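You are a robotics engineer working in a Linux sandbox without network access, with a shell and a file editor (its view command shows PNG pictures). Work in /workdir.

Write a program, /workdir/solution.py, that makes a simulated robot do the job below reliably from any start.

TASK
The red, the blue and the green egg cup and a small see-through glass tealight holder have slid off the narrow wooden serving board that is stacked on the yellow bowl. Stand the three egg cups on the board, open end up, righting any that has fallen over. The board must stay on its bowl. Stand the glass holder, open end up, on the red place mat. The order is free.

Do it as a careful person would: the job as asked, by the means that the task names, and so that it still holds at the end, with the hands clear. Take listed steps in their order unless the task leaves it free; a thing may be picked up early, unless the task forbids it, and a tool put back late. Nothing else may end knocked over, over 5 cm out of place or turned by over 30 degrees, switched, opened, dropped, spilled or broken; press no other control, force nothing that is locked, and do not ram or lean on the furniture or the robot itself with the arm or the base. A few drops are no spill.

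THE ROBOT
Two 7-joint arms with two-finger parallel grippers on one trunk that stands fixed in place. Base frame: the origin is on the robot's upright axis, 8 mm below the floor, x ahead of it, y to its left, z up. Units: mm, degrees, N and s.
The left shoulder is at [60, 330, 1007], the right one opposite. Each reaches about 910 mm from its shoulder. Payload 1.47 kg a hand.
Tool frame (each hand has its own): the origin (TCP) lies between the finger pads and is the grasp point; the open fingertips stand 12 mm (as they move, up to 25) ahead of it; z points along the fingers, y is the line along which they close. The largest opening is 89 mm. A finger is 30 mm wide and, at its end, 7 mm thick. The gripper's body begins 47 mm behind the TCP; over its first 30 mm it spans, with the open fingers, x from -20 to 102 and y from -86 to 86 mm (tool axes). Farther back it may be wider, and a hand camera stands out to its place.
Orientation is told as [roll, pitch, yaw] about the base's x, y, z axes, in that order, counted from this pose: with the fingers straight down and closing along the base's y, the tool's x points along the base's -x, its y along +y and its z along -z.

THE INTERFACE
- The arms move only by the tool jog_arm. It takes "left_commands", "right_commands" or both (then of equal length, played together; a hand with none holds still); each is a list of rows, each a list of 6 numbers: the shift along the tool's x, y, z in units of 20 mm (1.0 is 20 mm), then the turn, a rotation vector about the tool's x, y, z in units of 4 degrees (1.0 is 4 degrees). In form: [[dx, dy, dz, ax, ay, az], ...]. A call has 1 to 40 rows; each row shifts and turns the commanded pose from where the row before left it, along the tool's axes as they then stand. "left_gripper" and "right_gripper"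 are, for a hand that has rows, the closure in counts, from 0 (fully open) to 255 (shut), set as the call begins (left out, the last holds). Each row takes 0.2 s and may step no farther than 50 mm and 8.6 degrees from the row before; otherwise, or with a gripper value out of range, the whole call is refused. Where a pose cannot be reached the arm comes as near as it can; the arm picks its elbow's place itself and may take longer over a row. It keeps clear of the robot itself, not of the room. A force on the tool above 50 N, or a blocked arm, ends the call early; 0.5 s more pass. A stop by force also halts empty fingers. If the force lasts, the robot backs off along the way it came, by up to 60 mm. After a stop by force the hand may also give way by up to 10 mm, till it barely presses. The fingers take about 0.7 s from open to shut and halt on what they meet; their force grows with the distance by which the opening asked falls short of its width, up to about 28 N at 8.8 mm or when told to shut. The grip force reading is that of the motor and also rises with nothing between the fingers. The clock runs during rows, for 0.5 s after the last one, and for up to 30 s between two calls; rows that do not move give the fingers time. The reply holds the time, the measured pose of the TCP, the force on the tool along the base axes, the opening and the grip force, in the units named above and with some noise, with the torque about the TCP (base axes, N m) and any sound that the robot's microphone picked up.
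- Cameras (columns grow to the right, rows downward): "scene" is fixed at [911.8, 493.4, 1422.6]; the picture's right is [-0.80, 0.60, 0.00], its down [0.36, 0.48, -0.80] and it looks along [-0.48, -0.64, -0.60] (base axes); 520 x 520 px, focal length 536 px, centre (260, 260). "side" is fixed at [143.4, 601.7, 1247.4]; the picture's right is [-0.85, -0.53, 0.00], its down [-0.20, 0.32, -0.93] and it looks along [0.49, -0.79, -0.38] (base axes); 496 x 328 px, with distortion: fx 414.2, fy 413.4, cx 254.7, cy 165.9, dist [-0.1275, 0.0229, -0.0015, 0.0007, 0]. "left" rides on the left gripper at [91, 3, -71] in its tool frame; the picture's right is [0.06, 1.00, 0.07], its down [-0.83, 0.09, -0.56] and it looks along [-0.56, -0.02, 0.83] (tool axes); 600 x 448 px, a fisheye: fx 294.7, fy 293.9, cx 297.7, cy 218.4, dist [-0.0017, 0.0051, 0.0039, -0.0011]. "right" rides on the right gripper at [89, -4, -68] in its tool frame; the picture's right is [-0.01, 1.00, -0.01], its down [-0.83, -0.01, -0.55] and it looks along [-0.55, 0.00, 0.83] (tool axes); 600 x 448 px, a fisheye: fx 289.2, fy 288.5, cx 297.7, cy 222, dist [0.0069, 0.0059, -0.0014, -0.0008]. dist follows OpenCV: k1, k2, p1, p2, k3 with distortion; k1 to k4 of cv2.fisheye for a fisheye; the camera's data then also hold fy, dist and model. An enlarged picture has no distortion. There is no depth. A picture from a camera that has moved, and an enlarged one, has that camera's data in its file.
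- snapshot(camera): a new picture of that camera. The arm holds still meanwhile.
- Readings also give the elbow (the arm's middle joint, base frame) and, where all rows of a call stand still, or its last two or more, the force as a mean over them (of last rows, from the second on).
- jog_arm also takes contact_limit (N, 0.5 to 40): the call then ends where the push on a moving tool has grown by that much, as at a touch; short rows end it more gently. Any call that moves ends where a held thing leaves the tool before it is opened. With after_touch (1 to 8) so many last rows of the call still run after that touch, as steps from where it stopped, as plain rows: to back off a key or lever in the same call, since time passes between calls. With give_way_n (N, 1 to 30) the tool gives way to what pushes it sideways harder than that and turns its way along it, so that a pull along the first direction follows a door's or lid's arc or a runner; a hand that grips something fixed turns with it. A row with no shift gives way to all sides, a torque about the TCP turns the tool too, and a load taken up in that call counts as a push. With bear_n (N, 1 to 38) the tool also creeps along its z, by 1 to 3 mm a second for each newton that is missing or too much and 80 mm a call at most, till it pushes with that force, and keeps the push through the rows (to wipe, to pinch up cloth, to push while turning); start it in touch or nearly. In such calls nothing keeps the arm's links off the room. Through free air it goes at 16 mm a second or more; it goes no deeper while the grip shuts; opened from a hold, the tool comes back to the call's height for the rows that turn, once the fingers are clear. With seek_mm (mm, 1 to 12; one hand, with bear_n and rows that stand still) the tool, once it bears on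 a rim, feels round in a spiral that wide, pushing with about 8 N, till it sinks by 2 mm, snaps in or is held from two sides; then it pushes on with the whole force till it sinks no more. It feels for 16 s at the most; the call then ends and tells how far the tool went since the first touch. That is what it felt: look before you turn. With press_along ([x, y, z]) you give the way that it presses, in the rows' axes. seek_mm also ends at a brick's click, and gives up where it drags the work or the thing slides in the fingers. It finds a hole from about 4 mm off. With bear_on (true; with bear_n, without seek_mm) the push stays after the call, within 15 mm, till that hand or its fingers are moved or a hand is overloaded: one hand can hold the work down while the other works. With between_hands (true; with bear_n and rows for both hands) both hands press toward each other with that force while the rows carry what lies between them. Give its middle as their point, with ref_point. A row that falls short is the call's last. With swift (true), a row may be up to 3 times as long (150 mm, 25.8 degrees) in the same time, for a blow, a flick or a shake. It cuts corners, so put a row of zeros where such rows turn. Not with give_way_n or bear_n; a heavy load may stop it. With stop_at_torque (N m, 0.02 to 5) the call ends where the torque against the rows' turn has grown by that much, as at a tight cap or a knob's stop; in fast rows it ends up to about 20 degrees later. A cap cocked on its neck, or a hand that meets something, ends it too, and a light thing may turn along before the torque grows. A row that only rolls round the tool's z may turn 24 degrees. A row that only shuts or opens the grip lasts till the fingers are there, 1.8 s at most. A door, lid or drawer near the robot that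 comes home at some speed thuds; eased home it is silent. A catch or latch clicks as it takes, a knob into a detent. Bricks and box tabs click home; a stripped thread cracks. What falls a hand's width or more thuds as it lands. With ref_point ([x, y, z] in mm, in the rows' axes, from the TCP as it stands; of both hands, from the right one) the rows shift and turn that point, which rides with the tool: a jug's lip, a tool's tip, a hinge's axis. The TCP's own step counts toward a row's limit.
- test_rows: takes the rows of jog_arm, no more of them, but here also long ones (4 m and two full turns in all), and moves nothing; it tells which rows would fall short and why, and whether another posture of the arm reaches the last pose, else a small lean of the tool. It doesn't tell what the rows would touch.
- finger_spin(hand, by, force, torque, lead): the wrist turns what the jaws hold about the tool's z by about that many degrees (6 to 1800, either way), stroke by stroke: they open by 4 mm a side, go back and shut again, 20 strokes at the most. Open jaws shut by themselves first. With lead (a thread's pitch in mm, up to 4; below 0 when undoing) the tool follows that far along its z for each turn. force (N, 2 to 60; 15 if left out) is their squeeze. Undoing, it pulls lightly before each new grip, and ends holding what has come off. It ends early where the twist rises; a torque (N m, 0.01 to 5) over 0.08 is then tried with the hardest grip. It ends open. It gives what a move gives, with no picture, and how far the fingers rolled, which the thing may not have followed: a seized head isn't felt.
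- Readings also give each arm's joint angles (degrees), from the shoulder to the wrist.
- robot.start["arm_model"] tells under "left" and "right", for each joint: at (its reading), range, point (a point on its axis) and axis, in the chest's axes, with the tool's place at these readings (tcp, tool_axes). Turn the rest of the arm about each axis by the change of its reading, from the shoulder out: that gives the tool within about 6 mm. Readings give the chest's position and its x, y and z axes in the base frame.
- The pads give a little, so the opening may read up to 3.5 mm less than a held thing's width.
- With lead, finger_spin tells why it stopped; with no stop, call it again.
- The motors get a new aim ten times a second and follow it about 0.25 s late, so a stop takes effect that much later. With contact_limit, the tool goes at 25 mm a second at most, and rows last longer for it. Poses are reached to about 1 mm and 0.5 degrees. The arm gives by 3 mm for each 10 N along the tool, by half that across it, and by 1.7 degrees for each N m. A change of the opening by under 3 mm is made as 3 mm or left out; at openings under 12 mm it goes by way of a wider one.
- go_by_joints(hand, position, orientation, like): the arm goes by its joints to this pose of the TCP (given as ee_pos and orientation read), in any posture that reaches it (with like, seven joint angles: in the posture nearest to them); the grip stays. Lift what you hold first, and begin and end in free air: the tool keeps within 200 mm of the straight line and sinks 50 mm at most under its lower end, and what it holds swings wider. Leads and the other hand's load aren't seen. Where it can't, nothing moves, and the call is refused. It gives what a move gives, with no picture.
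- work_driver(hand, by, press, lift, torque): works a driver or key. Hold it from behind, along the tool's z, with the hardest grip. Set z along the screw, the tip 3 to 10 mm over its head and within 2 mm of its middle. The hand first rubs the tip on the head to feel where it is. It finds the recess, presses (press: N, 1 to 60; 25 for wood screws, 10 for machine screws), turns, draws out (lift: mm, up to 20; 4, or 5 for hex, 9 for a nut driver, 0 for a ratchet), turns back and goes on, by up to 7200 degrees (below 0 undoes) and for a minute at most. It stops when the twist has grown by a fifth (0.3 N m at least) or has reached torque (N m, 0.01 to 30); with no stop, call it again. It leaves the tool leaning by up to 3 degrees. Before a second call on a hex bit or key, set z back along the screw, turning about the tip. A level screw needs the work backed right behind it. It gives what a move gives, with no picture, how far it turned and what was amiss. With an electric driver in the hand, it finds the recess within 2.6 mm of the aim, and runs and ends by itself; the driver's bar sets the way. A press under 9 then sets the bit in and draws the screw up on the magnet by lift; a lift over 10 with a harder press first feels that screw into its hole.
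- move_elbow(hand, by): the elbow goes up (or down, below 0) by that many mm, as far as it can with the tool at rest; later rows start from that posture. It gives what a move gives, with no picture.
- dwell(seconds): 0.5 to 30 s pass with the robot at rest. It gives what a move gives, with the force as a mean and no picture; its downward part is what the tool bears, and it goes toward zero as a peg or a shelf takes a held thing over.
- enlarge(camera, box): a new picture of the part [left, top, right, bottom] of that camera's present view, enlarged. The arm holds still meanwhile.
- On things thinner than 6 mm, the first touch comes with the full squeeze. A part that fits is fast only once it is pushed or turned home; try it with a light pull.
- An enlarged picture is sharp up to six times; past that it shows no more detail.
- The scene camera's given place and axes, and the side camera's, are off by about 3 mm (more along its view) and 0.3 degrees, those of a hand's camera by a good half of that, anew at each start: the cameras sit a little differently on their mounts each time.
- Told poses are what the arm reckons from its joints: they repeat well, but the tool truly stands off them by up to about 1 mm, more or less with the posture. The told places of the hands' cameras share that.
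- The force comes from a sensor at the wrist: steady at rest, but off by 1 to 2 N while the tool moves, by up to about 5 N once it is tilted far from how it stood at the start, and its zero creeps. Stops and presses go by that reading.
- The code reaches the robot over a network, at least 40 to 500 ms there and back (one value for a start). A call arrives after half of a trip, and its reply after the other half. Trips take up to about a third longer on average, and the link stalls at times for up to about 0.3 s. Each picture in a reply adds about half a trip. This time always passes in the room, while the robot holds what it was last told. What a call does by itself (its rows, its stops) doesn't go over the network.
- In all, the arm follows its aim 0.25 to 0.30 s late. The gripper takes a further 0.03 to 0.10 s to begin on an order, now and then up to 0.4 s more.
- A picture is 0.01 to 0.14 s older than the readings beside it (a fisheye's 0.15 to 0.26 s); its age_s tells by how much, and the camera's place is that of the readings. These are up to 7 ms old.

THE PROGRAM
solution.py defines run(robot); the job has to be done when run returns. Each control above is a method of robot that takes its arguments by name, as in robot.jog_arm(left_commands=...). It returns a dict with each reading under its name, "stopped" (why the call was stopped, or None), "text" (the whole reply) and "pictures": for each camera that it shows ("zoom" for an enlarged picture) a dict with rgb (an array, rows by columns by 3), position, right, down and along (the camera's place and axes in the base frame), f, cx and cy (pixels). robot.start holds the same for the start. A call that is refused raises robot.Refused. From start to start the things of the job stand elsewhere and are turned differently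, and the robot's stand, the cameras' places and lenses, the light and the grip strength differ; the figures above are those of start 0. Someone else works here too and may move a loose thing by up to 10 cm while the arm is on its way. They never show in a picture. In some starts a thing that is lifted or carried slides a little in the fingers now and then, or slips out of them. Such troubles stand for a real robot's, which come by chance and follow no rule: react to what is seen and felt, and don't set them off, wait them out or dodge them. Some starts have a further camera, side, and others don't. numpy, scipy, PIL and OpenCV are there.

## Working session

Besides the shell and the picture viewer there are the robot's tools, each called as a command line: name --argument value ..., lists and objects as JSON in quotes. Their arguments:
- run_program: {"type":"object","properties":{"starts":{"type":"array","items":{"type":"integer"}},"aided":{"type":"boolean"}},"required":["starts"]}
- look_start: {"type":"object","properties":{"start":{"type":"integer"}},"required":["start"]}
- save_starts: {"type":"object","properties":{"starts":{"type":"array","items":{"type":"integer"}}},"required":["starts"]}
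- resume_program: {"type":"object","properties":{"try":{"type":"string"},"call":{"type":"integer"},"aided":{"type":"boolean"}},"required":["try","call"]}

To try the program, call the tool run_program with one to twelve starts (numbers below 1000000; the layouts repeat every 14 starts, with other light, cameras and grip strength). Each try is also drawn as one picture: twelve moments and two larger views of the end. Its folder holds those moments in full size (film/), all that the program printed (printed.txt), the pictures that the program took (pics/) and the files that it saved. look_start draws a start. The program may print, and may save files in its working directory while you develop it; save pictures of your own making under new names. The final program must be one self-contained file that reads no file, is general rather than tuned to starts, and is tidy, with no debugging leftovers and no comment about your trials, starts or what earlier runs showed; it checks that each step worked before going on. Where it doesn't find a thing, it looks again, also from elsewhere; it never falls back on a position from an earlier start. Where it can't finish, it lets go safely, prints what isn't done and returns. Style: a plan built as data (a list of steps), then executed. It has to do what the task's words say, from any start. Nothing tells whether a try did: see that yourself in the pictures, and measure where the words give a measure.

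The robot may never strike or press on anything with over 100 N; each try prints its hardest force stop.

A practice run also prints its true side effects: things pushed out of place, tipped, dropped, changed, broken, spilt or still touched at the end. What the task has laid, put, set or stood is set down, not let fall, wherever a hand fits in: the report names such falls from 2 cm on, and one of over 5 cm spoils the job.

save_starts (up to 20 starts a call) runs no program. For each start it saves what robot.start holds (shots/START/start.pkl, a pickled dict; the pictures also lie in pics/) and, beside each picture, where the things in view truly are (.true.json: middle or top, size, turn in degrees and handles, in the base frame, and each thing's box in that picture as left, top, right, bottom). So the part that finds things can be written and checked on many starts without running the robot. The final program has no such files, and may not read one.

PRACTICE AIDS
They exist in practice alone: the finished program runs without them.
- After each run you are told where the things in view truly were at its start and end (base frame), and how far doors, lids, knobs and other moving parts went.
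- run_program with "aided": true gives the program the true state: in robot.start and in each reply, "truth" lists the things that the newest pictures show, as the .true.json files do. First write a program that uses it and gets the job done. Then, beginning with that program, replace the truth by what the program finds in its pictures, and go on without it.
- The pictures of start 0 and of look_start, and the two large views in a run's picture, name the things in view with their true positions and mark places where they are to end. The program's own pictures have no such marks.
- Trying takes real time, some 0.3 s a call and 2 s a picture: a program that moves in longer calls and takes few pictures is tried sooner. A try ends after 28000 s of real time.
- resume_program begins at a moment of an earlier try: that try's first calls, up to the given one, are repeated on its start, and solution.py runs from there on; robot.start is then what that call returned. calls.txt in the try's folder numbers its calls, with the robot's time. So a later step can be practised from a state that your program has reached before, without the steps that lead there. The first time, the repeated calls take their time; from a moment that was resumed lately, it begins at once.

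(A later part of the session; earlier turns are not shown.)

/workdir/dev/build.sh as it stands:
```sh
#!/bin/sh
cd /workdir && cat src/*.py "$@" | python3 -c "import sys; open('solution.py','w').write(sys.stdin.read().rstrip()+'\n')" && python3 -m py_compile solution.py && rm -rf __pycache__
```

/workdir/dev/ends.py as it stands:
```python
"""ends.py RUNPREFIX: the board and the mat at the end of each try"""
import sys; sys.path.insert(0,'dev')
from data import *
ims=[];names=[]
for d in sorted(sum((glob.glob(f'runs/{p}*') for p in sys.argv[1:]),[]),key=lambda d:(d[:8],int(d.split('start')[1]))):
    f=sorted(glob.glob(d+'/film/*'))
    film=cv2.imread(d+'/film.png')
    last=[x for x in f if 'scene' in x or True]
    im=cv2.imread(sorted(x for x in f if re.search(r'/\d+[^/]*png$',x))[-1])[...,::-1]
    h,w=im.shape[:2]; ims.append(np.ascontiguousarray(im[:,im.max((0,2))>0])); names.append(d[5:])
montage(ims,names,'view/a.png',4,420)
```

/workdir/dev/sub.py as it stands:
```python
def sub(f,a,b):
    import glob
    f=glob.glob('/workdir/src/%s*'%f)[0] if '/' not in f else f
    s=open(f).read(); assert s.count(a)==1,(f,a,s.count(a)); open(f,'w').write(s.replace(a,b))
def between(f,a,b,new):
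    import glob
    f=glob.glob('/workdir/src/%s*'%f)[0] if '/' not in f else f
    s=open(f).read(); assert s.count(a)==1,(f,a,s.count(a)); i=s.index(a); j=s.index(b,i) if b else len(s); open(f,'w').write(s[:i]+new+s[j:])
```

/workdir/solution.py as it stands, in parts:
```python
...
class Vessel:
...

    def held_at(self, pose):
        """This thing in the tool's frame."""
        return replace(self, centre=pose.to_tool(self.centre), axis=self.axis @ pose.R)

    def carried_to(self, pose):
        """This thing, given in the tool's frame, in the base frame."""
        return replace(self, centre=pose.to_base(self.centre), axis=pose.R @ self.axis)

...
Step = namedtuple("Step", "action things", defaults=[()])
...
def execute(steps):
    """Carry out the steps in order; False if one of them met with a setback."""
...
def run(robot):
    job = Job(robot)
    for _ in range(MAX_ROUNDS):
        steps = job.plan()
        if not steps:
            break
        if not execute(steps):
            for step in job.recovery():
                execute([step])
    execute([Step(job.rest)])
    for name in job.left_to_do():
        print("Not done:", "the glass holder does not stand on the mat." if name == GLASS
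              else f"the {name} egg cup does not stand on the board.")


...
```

run_program --starts '[464,500,501,502,503,504,505,506,507,508]' --aided true

```text
start 464: the program ran to its end; ended at 328 s after 129 calls; force stops 0; side effects: none; picture: runs/020_start464/film.png
truly, at the start (base frame, mm): egg cup middle [486.0, 148.0, 762.0], turned 68.0 degrees; serving board middle [635.0, 13.0, 824.0], turned -87.0 degrees; egg cup middle [449.0, 539.0, 762.0], turned 127.0 degrees; egg cup middle [666.0, 234.0, 761.0], turned 104.0 degrees; tealight holder middle [518.0, -132.0, 769.0], turned -87.0 degrees; place mat middle [679.0, -393.0, 741.0], its own corners [[486.0, -192.0, 741.0], [542.0, -636.0, 741.0], [872.0, -594.0, 741.0], [816.0, -151.0, 741.0]], 100% lying open; enamel bowl middle [630.0, 17.0, 781.0], turned -87.0 degrees; lighter button middle [683.0, 420.0, 766.0], slid to -0.0 (shut 0.0, open 5.0)
truly, at the end (base frame, mm): egg cup middle [637.0, 16.0, 849.0], turned -49.0 degrees; serving board middle [635.0, 13.0, 824.0], turned -87.0 degrees; egg cup middle [640.0, -40.0, 849.0], turned 71.0 degrees; egg cup middle [631.0, 72.0, 849.0], turned 175.0 degrees; tealight holder middle [659.0, -403.0, 770.0], turned -114.0 degrees; place mat middle [679.0, -393.0, 741.0], its own corners [[486.0, -192.0, 741.0], [542.0, -636.0, 741.0], [872.0, -594.0, 741.0], [816.0, -151.0, 741.0]], 100% lying open; lighter button middle [683.0, 420.0, 766.0], slid to -0.0 (shut 0.0, open 5.0); gas lighter middle [705.0, 389.0, 751.0], turned -55.0 degrees
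truly, parts that move: lighter button slides from 0 (shut) to 5 (open) mm: -0 at the start, -0 to -0 on the way, -0 at the end; coffee mill crank turns from 0 (shut) to 360 (open) degrees: -0 at the start, -0 to -0 on the way, -0 at the end; coffee mill drawer slides from 0 (shut) to 85 (open) mm: 0 at the start, 0 to 0 on the way, 0 at the end; kitchen scale tare button slides from 0 (shut) to 2 (open) mm: -0 at the start, -0 to -0 on the way, -0 at the end

start 500: the program ran to its end; ended at 304 s after 129 calls; force stops 0; side effects: none; picture: runs/020_start500/film.png
truly, at the start (base frame, mm): egg cup middle [668.0, 362.0, 780.0], turned 76.0 degrees; serving board middle [684.0, -34.0, 843.0], turned -91.0 degrees; egg cup middle [573.0, 211.0, 780.0], turned 55.0 degrees; egg cup middle [707.0, 152.0, 778.0], turned -8.0 degrees; tealight holder middle [562.0, -185.0, 788.0], turned -105.0 degrees; place mat middle [695.0, -463.0, 760.0], its own corners [[525.0, -242.0, 760.0], [533.0, -689.0, 760.0], [866.0, -683.0, 760.0], [858.0, -236.0, 760.0]], 100% lying open; enamel bowl middle [687.0, -36.0, 799.0], turned -107.0 degrees
truly, at the end (base frame, mm): egg cup middle [684.0, -91.0, 866.0], turned -2.0 degrees; serving board middle [684.0, -34.0, 843.0], turned -91.0 degrees; egg cup middle [683.0, -35.0, 866.0], turned 36.0 degrees; egg cup middle [687.0, 19.0, 866.0], turned 143.0 degrees; tealight holder middle [676.0, -443.0, 789.0], turned -131.0 degrees; place mat middle [695.0, -463.0, 760.0], its own corners [[525.0, -242.0, 760.0], [533.0, -689.0, 760.0], [866.0, -683.0, 760.0], [858.0, -236.0, 760.0]], 100% lying open; lighter button middle [771.0, 414.0, 784.0], slid to -0.0 (shut 0.0, open 5.0); gas lighter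 middle [797.0, 387.0, 770.0], turned -45.0 degrees
truly, parts that move: coffee mill crank turns from 0 (shut) to 360 (open) degrees: -0 at the start, -0 to -0 on the way, -0 at the end; coffee mill drawer slides from 0 (shut) to 85 (open) mm: 0 at the start, 0 to 0 on the way, 0 at the end; lighter button slides from 0 (shut) to 5 (open) mm: -0 at the start, -0 to -0 on the way, -0 at the end; kitchen scale tare button slides from 0 (shut) to 2 (open) mm: -0 at the start, -0 to -0 on the way, -0 at the end

start 501: the program ran to its end; ended at 394 s after 150 calls; force stops 0; side effects: none; picture: runs/020_start501/film.png
truly, at the start (base frame, mm): egg cup middle [541.0, 294.0, 779.0], turned 116.0 degrees; serving board middle [677.0, 12.0, 842.0], turned 90.0 degrees; egg cup middle [538.0, 145.0, 779.0], turned -164.0 degrees; egg cup middle [645.0, 112.0, 778.0], turned 131.0 degrees; tealight holder middle [566.0, -132.0, 788.0], turned -90.0 degrees; place mat middle [693.0, -416.0, 759.0], its own corners [[519.0, -198.0, 760.0], [534.0, -645.0, 760.0], [867.0, -633.0, 760.0], [852.0, -186.0, 760.0]], 100% lying open
truly, at the end (base frame, mm): egg cup middle [678.0, -43.0, 866.0], turned 82.0 degrees; serving board middle [677.0, 12.0, 842.0], turned 90.0 degrees; egg cup middle [679.0, 12.0, 866.0], turned 140.0 degrees; egg cup middle [680.0, 69.0, 866.0], turned -177.0 degrees; tealight holder middle [669.0, -408.0, 789.0], turned -126.0 degrees; place mat middle [693.0, -416.0, 759.0], its own corners [[519.0, -198.0, 760.0], [534.0, -645.0, 760.0], [867.0, -633.0, 760.0], [852.0, -186.0, 760.0]], 100% lying open; gas lighter middle [782.0, 333.0, 770.0], turned -47.0 degrees; lighter button middle [756.0, 361.0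, 784.0], slid to -0.0 (shut 0.0, open 5.0)
truly, parts that move: coffee mill crank turns from 0 (shut) to 360 (open) degrees: -0 at the start, -0 to -0 on the way, -0 at the end; coffee mill drawer slides from 0 (shut) to 85 (open) mm: 0 at the start, 0 to 0 on the way, 0 at the end; lighter button slides from 0 (shut) to 5 (open) mm: -0 at the start, -0 to -0 on the way, -0 at the end; kitchen scale tare button slides from 0 (shut) to 2 (open) mm: -0 at the start, -0 to -0 on the way, -0 at the end

start 502: the program ran to its end; ended at 394 s after 150 calls; force stops 0; side effects: none; picture: runs/020_start502/film.png
truly, at the start (base frame, mm): egg cup middle [603.0, 423.0, 778.0], turned 136.0 degrees; serving board middle [601.0, -28.0, 841.0], turned -100.0 degrees; egg cup middle [484.0, 247.0, 778.0], turned 31.0 degrees; egg cup middle [618.0, 69.0, 778.0], turned 77.0 degrees; tealight holder middle [457.0, -41.0, 786.0], turned 168.0 degrees; place mat middle [624.0, -436.0, 758.0], its own corners [[447.0, -220.0, 758.0], [468.0, -667.0, 758.0], [800.0, -651.0, 758.0], [780.0, -205.0, 758.0]], 100% lying open; enamel bowl middle [596.0, -31.0, 797.0], turned -99.0 degrees; coffee mill crank middle [790.0, 53.0, 941.0], turned to -0.0 degrees (shut 0.0, open 360.0)
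truly, at the end (base frame, mm): egg cup middle [598.0, -32.0, 865.0], turned 28.0 degrees; serving board middle [601.0, -28.0, 841.0], turned -100.0 degrees; egg cup middle [591.0, -86.0, 865.0], turned 2.0 degrees; egg cup middle [607.0, 24.0, 865.0], turned 133.0 degrees; tealight holder middle [631.0, -465.0, 787.0], turned 118.0 degrees; place mat middle [624.0, -436.0, 758.0], its own corners [[447.0, -220.0, 758.0], [468.0, -667.0, 758.0], [800.0, -651.0, 758.0], [780.0, -205.0, 758.0]], 100% lying open; lighter button middle [758.0, 371.0, 782.0], slid to -0.0 (shut 0.0, open 5.0)
truly, parts that move: coffee mill crank turns from 0 (shut) to 360 (open) degrees: -0 at the start, -0 to -0 on the way, -0 at the end; coffee mill drawer slides from 0 (shut) to 85 (open) mm: 0 at the start, 0 to 0 on the way, 0 at the end; lighter button slides from 0 (shut) to 5 (open) mm: -0 at the start, -0 to -0 on the way, -0 at the end; kitchen scale tare button slides from 0 (shut) to 2 (open) mm: -0 at the start, -0 to -0 on the way, -0 at the end

start 503: the program ran to its end; ended at 398 s after 156 calls; force stops 0; side effects: none; picture: runs/020_start503/film.png
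truly, at the start (base frame, mm): egg cup middle [659.0, 408.0, 777.0], turned -100.0 degrees; serving board middle [631.0, -40.0, 840.0], turned 77.0 degrees; egg cup middle [675.0, 182.0, 777.0], turned -96.0 degrees; egg cup middle [635.0, 158.0, 777.0], turned -88.0 degrees; tealight holder middle [516.0, -143.0, 785.0], turned -78.0 degrees; place mat middle [667.0, -424.0, 757.0], its own corners [[483.0, -215.0, 757.0], [520.0, -661.0, 757.0], [852.0, -633.0, 757.0], [815.0, -187.0, 757.0]], 100% lying open; enamel bowl middle [631.0, -36.0, 796.0], turned -97.0 degrees
truly, at the end (base frame, mm): egg cup middle [617.0, -89.0, 863.0], turned -140.0 degrees; serving board middle [631.0, -40.0, 840.0], turned 77.0 degrees; egg cup middle [632.0, -34.0, 863.0], turned 136.0 degrees; egg cup middle [643.0, 18.0, 863.0], turned -105.0 degrees; tealight holder middle [649.0, -448.0, 786.0], turned -155.0 degrees; place mat middle [667.0, -424.0, 757.0], its own corners [[483.0, -215.0, 757.0], [520.0, -661.0, 757.0], [852.0, -633.0, 757.0], [815.0, -187.0, 757.0]], 100% lying open; lighter button middle [741.0, 460.0, 781.0], slid to -0.0 (shut 0.0, open 5.0); gas lighter middle [739.0, 423.0, 767.0], turned -93.0 degrees
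truly, parts that move: coffee mill crank turns from 0 (shut) to 360 (open) degrees: -0 at the start, -0 to -0 on the way, -0 at the end; coffee mill drawer slides from 0 (shut) to 85 (open) mm: 0 at the start, 0 to 0 on the way, 0 at the end; lighter button slides from 0 (shut) to 5 (open) mm: -0 at the start, -0 to -0 on the way, -0 at the end; kitchen scale tare button slides from 0 (shut) to 2 (open) mm: -0 at the start, -0 to -0 on the way, -0 at the end
Setback: the glass one is not where it was expected.

start 504: the program ran to its end; ended at 455 s after 176 calls; force stops 0; side effects: none; picture: runs/020_start504/film.png
truly, at the start (base frame, mm): egg cup middle [666.0, 156.0, 778.0], turned 135.0 degrees; serving board middle [643.0, -43.0, 841.0], turned 101.0 degrees; egg cup middle [552.0, 132.0, 778.0], turned 146.0 degrees; egg cup middle [724.0, 39.0, 777.0], turned 51.0 degrees; tealight holder middle [536.0, -168.0, 787.0], turned -99.0 degrees; place mat middle [658.0, -461.0, 759.0], its own corners [[495.0, -235.0, 759.0], [488.0, -682.0, 759.0], [821.0, -687.0, 759.0], [828.0, -240.0, 759.0]], 100% lying open; enamel bowl middle [645.0, -44.0, 798.0], turned -82.0 degrees
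truly, at the end (base frame, mm): egg cup middle [643.0, -45.0, 865.0], turned 150.0 degrees; serving board middle [643.0, -43.0, 841.0], turned 101.0 degrees; egg cup middle [656.0, -99.0, 865.0], turned 123.0 degrees; egg cup middle [634.0, 10.0, 865.0], turned 3.0 degrees; tealight holder middle [643.0, -473.0, 788.0], turned -137.0 degrees; place mat middle [658.0, -461.0, 759.0], its own corners [[495.0, -235.0, 759.0], [488.0, -682.0, 759.0], [821.0, -687.0, 759.0], [828.0, -240.0, 759.0]], 100% lying open
truly, parts that move: coffee mill crank turns from 0 (shut) to 360 (open) degrees: -0 at the start, -0 to -0 on the way, -0 at the end; coffee mill drawer slides from 0 (shut) to 85 (open) mm: 0 at the start, 0 to 0 on the way, 0 at the end; lighter button slides from 0 (shut) to 5 (open) mm: -0 at the start, -0 to -0 on the way, -0 at the end
Setback: the blue one is not where it was expected.

start 505: the program ran to its end; ended at 385 s after 158 calls; force stops 0; side effects: none; picture: runs/020_start505/film.png
truly, at the start (base frame, mm): egg cup middle [493.0, 187.0, 773.0], turned -122.0 degrees; serving board middle [618.0, 72.0, 836.0], turned -73.0 degrees; egg cup middle [502.0, 616.0, 773.0], turned 20.0 degrees; egg cup middle [667.0, 271.0, 772.0], turned 29.0 degrees; tealight holder middle [523.0, -93.0, 782.0], turned -84.0 degrees; place mat middle [695.0, -348.0, 753.0], its own corners [[494.0, -154.0, 754.0], [566.0, -596.0, 754.0], [895.0, -542.0, 754.0], [823.0, -101.0, 754.0]], 100% lying open; enamel bowl middle [622.0, 71.0, 793.0], turned -83.0 degrees
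truly, at the end (base frame, mm): egg cup middle [620.0, 68.0, 860.0], turned 170.0 degrees; serving board middle [618.0, 72.0, 836.0], turned -73.0 degrees; egg cup middle [637.0, 19.0, 860.0], turned -51.0 degrees; egg cup middle [604.0, 121.0, 860.0], turned 38.0 degrees; tealight holder middle [673.0, -330.0, 783.0], turned -113.0 degrees; place mat middle [695.0, -348.0, 753.0], its own corners [[494.0, -154.0, 754.0], [566.0, -596.0, 754.0], [895.0, -542.0, 754.0], [823.0, -101.0, 754.0]], 100% lying open; lighter button middle [671.0, 473.0, 778.0], slid to -0.0 (shut 0.0, open 5.0); gas lighter middle [690.0, 441.0, 764.0], turned -58.0 degrees
truly, parts that move: coffee mill crank turns from 0 (shut) to 360 (open) degrees: -0 at the start, -0 to -0 on the way, -0 at the end; coffee mill drawer slides from 0 (shut) to 85 (open) mm: 0 at the start, 0 to 0 on the way, 0 at the end; lighter button slides from 0 (shut) to 5 (open) mm: -0 at the start, -0 to -0 on the way, -0 at the end; kitchen scale tare button slides from 0 (shut) to 2 (open) mm: -0 at the start, -0 to -0 on the way, -0 at the end
Setback: the blue one is not where it was expected.

start 506: the program ran to its end; ended at 314 s after 129 calls; force stops 0; side effects: none; picture: runs/020_start506/film.png
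truly, at the start (base frame, mm): egg cup middle [486.0, 148.0, 762.0], turned 68.0 degrees; serving board middle [635.0, 13.0, 824.0], turned -87.0 degrees; egg cup middle [449.0, 539.0, 762.0], turned 127.0 degrees; egg cup middle [666.0, 234.0, 761.0], turned 104.0 degrees; tealight holder middle [518.0, -132.0, 769.0], turned -87.0 degrees; place mat middle [679.0, -393.0, 741.0], its own corners [[486.0, -192.0, 741.0], [542.0, -636.0, 741.0], [872.0, -594.0, 741.0], [816.0, -151.0, 741.0]], 100% lying open
truly, at the end (base frame, mm): egg cup middle [637.0, -34.0, 849.0], turned 60.0 degrees; serving board middle [635.0, 13.0, 824.0], turned -87.0 degrees; egg cup middle [637.0, 21.0, 849.0], turned -13.0 degrees; egg cup middle [631.0, 74.0, 849.0], turned -169.0 degrees; tealight holder middle [659.0, -397.0, 770.0], turned -113.0 degrees; place mat middle [679.0, -393.0, 741.0], its own corners [[486.0, -192.0, 741.0], [542.0, -636.0, 741.0], [872.0, -594.0, 741.0], [816.0, -151.0, 741.0]], 100% lying open; lighter button middle [683.0, 420.0, 766.0], slid to -0.0 (shut 0.0, open 5.0); gas lighter middle [705.0, 389.0, 751.0], turned -55.0 degrees
truly, parts that move: coffee mill crank turns from 0 (shut) to 360 (open) degrees: -0 at the start, -0 to -0 on the way, -0 at the end; coffee mill drawer slides from 0 (shut) to 85 (open) mm: 0 at the start, 0 to 0 on the way, 0 at the end; lighter button slides from 0 (shut) to 5 (open) mm: -0 at the start, -0 to -0 on the way, -0 at the end; kitchen scale tare button slides from 0 (shut) to 2 (open) mm: -0 at the start, -0 to -0 on the way, -0 at the end

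start 507: the program ran to its end; ended at 346 s after 129 calls; force stops 0; side effects: none; picture: runs/020_start507/film.png
truly, at the start (base frame, mm): egg cup middle [733.0, 221.0, 773.0], turned 47.0 degrees; serving board middle [685.0, 17.0, 836.0], turned -87.0 degrees; egg cup middle [655.0, 221.0, 773.0], turned -169.0 degrees; egg cup middle [694.0, 205.0, 773.0], turned -87.0 degrees; tealight holder middle [564.0, -108.0, 781.0], turned 93.0 degrees; place mat middle [733.0, -384.0, 753.0], its own corners [[546.0, -177.0, 753.0], [589.0, -622.0, 753.0], [920.0, -590.0, 753.0], [878.0, -145.0, 753.0]], 100% lying open
truly, at the end (base frame, mm): egg cup middle [684.0, 18.0, 860.0], turned -62.0 degrees; serving board middle [685.0, 17.0, 836.0], turned -87.0 degrees; egg cup middle [688.0, -38.0, 860.0], turned 160.0 degrees; egg cup middle [682.0, 67.0, 860.0], turned -80.0 degrees; tealight holder middle [714.0, -396.0, 782.0], turned 60.0 degrees; place mat middle [733.0, -384.0, 753.0], its own corners [[546.0, -177.0, 753.0], [589.0, -622.0, 753.0], [920.0, -590.0, 753.0], [878.0, -145.0, 753.0]], 100% lying open
truly, parts that move: coffee mill crank turns from 0 (shut) to 360 (open) degrees: -0 at the start, -0 to -0 on the way, -0 at the end; coffee mill drawer slides from 0 (shut) to 85 (open) mm: 0 at the start, 0 to 0 on the way, 0 at the end; lighter button slides from 0 (shut) to 5 (open) mm: -0 at the start, -0 to -0 on the way, -0 at the end; kitchen scale tare button slides from 0 (shut) to 2 (open) mm: -0 at the start, -0 to -0 on the way, -0 at the end

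start 508: the program ran to its end; ended at 399 s after 158 calls; force stops 0; side effects: none; picture: runs/020_start508/film.png
truly, at the start (base frame, mm): egg cup middle [473.0, 64.0, 778.0], turned 79.0 degrees; serving board middle [611.0, 24.0, 840.0], turned -104.0 degrees; egg cup middle [698.0, 198.0, 778.0], turned -65.0 degrees; egg cup middle [674.0, 324.0, 776.0], turned -48.0 degrees; tealight holder middle [503.0, -118.0, 785.0], turned -77.0 degrees; place mat middle [652.0, -388.0, 757.0], its own corners [[469.0, -177.0, 757.0], [502.0, -623.0, 757.0], [834.0, -598.0, 757.0], [802.0, -153.0, 757.0]], 100% lying open; enamel bowl middle [610.0, 26.0, 797.0], turned -88.0 degrees
truly, at the end (base frame, mm): egg cup middle [602.0, -24.0, 864.0], turned 88.0 degrees; serving board middle [611.0, 24.0, 840.0], turned -104.0 degrees; egg cup middle [628.0, 86.0, 864.0], turned -82.0 degrees; egg cup middle [612.0, 29.0, 864.0], turned 37.0 degrees; tealight holder middle [654.0, -408.0, 786.0], turned -113.0 degrees; place mat middle [652.0, -388.0, 757.0], its own corners [[469.0, -177.0, 757.0], [502.0, -623.0, 757.0], [834.0, -598.0, 757.0], [802.0, -153.0, 757.0]], 100% lying open; lighter button middle [716.0, 502.0, 781.0], slid to -0.0 (shut 0.0, open 5.0); gas lighter middle [721.0, 465.0, 767.0], turned -83.0 degrees
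truly, parts that move: coffee mill crank turns from 0 (shut) to 360 (open) degrees: -0 at the start, -0 to -0 on the way, -0 at the end; coffee mill drawer slides from 0 (shut) to 85 (open) mm: 0 at the start, 0 to 0 on the way, 0 at the end; lighter button slides from 0 (shut) to 5 (open) mm: -0 at the start, -0 to -0 on the way, -0 at the end; kitchen scale tare button slides from 0 (shut) to 2 (open) mm: -0 at the start, -0 to -0 on the way, -0 at the end
Setback: the blue one is not where it was expected.
```

```bash
cd /workdir && python3 dev/ends.py 020 && python3 dev/moves.py 020 2>&1 | tail -30; for n in 503 504 505 508; do echo == $n; grep -B4 -A3 SETBACK runs/020_start$n/log.txt | cut -c1-230; done
```

```text
020_start503 #31-34 ('pick', 'glass') tealight holder [516.0, -143.0, 785.0] 0 -> [544.0, -132.0, 785.0] 0 30
020_start504 #51-54 ('pick', 'blue') egg cup [552.0, 132.0, 778.0] 0 -> [566.0, 221.0, 778.0] 0 90
020_start505 #51-54 ('pick', 'blue') egg cup [502.0, 616.0, 773.0] 0 -> [513.0, 683.0, 773.0] 0 68
020_start508 #72-75 ('pick', 'blue') egg cup [698.0, 198.0, 778.0] 0 -> [701.0, 129.0, 778.0] 0 69
== 503
#24 t66 inspect glass
    at [ 516.6 -143.2  784.9] tilt0 err [ 0.6 -0.2 -0.1] tilt 0
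#31 t88 pick glass
    p[ 517.6 -143.2  791.2] h0 t10 r0 w68+19 held[-2.0  0.0  6.0] [ 0.2  0.0 -1.0] gap14.7 top98 cpu1
  SETBACK the glass one is not where it was expected [ 506.9 -143.5  854.9] 88.7 [13.8, 6.7, 10.0, 131.9, -10.1, 32.8, 31.7]
#34 t96 survey
    table 755.9 board [631.2 -38.2 842.5] 77.6 | red [636 159 777] 0 | blue [675 184 777] 0 | green [659 410 777] 0 | glass [ 544 -131  785] 0 cpu19
#51 t122 inspect glass
== 504
#44 t127 inspect blue
    at [552.8 132.2 778.3] tilt0 err [0.8 0.2 0.3] tilt 0
#51 t140 pick blue
    p[551.3 133.1 794.7] h-30 t20 r0 w42+19 held[-4.0  0.0 16.0] [ 0.3  0.0 -0.9] gap23.1 top97 cpu1
  SETBACK the blue one is not where it was expected [532.0 143.8 854.9] 60.9 [-4.1, 7.6, 24.9, 136.9, 0.9, 16.4, -11.0]
#54 t149 survey
    table 757.8 board [643.0 -41.9 844.4] 100.8 | red [725  40 778] 86 | blue [567 223 779] 0 | green [666 157 779] 180 | glass [ 643 -473  788] 0 cpu22
#71 t178 inspect blue
== 505
#44 t118 inspect blue
    at [500.1 617.3 772.9] tilt0 err [-1.9  1.3 -0.1] tilt 0
#51 t129 pick blue
    p[500.1 617.3 788.9] h30 t0 r0 w43+19 held[ 0.0  0.0 16.0] [ 0.0  0.0 -1.0] gap95.7 top101 cpu0
  SETBACK the blue one is not where it was expected [500.1 617.3 852.6] 62.6 [-0.8, 22.3, -35.1, 112.4, 16.3, 50.6, -14.4]
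#54 t138 survey
    table 751.8 board [617.5  73.0 838.4] 106.2 | red [669 274 772] 86 | blue [512 686 773] 0 | green [494 189 773] 0 | glass [ 671 -329  782] 0 cpu27
#71 t163 inspect blue
== 508
#66 t174 inspect blue
    at [701.3 197.2 777.9] tilt0 err [ 3.3 -0.8 -0.1] tilt 0
#72 t182 pick blue
    p[701.3 198.9 794.3] h90 t-20 r-0 w44+19 held[ 4.0  0.0 16.0] [-0.3 -0.0 -0.9] gap14.3 top98 cpu7
  SETBACK the blue one is not where it was expected [701.5 220.3 854.8] 62.7 [2.4, 40.8, 1.6, 79.3, 22.0, 60.2, 82.5]
#75 t200 survey
    table 756.7 board [613.3  26.7 843.3] 75.4 | red [678 324 777] 86 | blue [702 131 778] 0 | green [603 -23 864] 0 | glass [ 654 -409  787] 0 cpu18
#92 t226 inspect red
```

View /workdir/view/a.png

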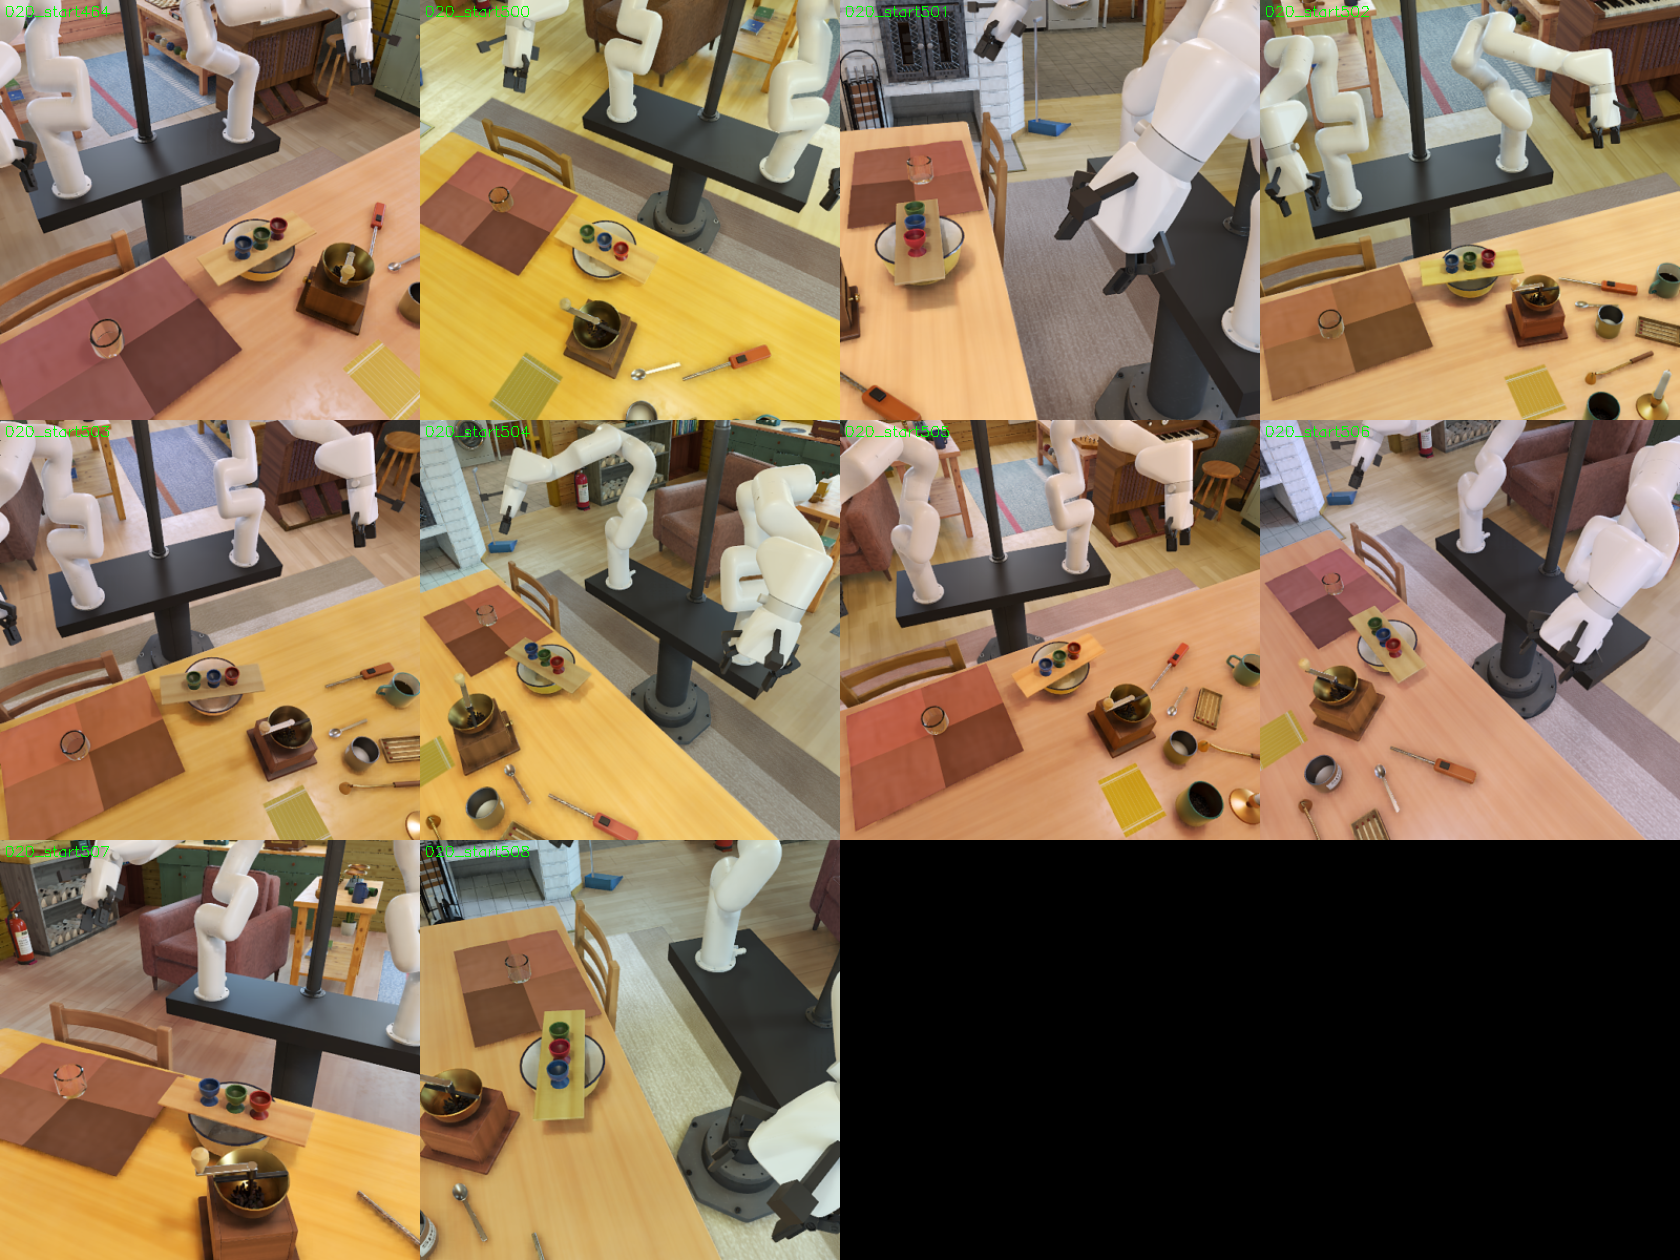

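```bash
cd /workdir && dev/build.sh && python3 - <<'EOF'
import ast,re,collections
s=open('solution.py').read(); t=ast.parse(s)
words=collections.Counter(re.findall(r'[A-Za-z_]\w*',s))
names=set()
for n in ast.walk(t):
    if isinstance(n,(ast.FunctionDef,ast.ClassDef)): names.add(n.name)
for n in t.body:
    if isinstance(n,ast.Assign):
        for x in ast.walk(n.targets[0]):
            if isinstance(x,ast.Name): names.add(x.id)
    if isinstance(n,(ast.Import,ast.ImportFrom)):
        for a in n.names: names.add(a.asname or a.name)
print('used once:',[n for n in names if words[n]<2])
for f in ast.walk(t):
    if isinstance(f,ast.FunctionDef):
        st={x.id for x in ast.walk(f) if isinstance(x,ast.Name) and isinstance(x.ctx,ast.Store)}|{a.arg for a in f.args.args}
        ld={x.id for x in ast.walk(f) if isinstance(x,ast.Name) and isinstance(x.ctx,ast.Load)}
        u=st-ld-{'_','self'}
        if u: print(f.name,u)
print(len(s.split('\n')),max(map(len,s.split('\n'))))
EOF
grep -n -i "truth\|open(\|pickle\|trial\b.*#\|start [0-9]\|debug" solution.py | head; grep -n "#" solution.py | cut -c1-170
```

```text
used once: ['held_at']
1767 120
16:# ---------------------------------------------------------------- geometry
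111:# ---------------------------------------------------------------- the hand's shape
174:# ---------------------------------------------------------------- pictures
260:# ---------------------------------------------------------------- the model of the table
272:# Outlines of the round things, foot first: (radius, height over the middle).
438:# ---------------------------------------------------------------- finding things
773:        # The lines inside an open end always find some edges by chance.
979:    # Thin handles and rails on tall things hardly show, so those get room to spare.
986:# ---------------------------------------------------------------- the arms
1128:# ---------------------------------------------------------------- choosing grips and paths
1130:# A grasp or a set-down: the tool's pose, the opening that clears the thing, the offsets that lead the
1131:# empty and the laden hand away from that pose, the thing in the tool frame, and its width in the grip.
1136:HOVER = 54.0  # clears a standing cup, and keeps a load that slides down the pads off the table
1143:# Costs of places along the board, by their distance from the bowl's middle toward the arm's side.
1145:# Costs of setting a thing on the table to grip it anew, by its tilt there in degrees.
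1442:# ---------------------------------------------------------------- the job
1446:# Where the left camera stands and looks in a survey; the right one mirrors it. The arm rests at the last.
1453:UNREADABLE = (ValueError, IndexError, ZeroDivisionError, cv2.error)  # from fits to pictures that show nothing usable
1461:        self.arm = None           # the arm that is away from its rest
1462:        self.way_out = []         # waypoints that lead its hand out of a tight place
1463:        self.grip = None          # how it holds its load
1466:        self.views = []           # from the last survey
1467:        self.close_ups = []       # of the thing that was inspected last
1468:        self.in_doubt = True      # whether things may lie otherwise than the scene says
1469:        self.handled = False      # whether anything was touched since the last survey
1470:        self.dropped = set()      # what left the fingers without being set down
1504:    # ---- moving about
1542:    # ---- looking
1621:    # ---- handling
```

```bash
cd /workdir && grep -l held_at dev/*.py; PYTHONPATH=dev python3 - <<'EOF'
from sub import *
between('30','    def held_at(self, pose):','    def carried_to(self, pose):','')
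sub('70','''    execute([Step(job.rest)])
''','''    execute([Step(job.rest)])
    if job.in_doubt or job.handled:
        print("Not done: the last look over the table, which would confirm how things stand.")
''')
EOF
dev/build.sh && tail -22 solution.py && md5sum solution.py && cp solution.py /tmp/solution_v1.py
```

```text
            step.action(*step.things)
    except (Setback, *UNREADABLE) as setback:
        print(f"Setback: {setback}.")
        return False
    return True


def run(robot):
    job = Job(robot)
    for _ in range(MAX_ROUNDS):
        steps = job.plan()
        if not steps:
            break
        if not execute(steps):
            for step in job.recovery():
                execute([step])
    execute([Step(job.rest)])
    if job.in_doubt or job.handled:
        print("Not done: the last look over the table, which would confirm how things stand.")
    for name in job.left_to_do():
        print("Not done:", "the glass holder does not stand on the mat." if name == GLASS
              else f"the {name} egg cup does not stand on the board.")
fa766b448374c6001329805f063c97f9  solution.py
```

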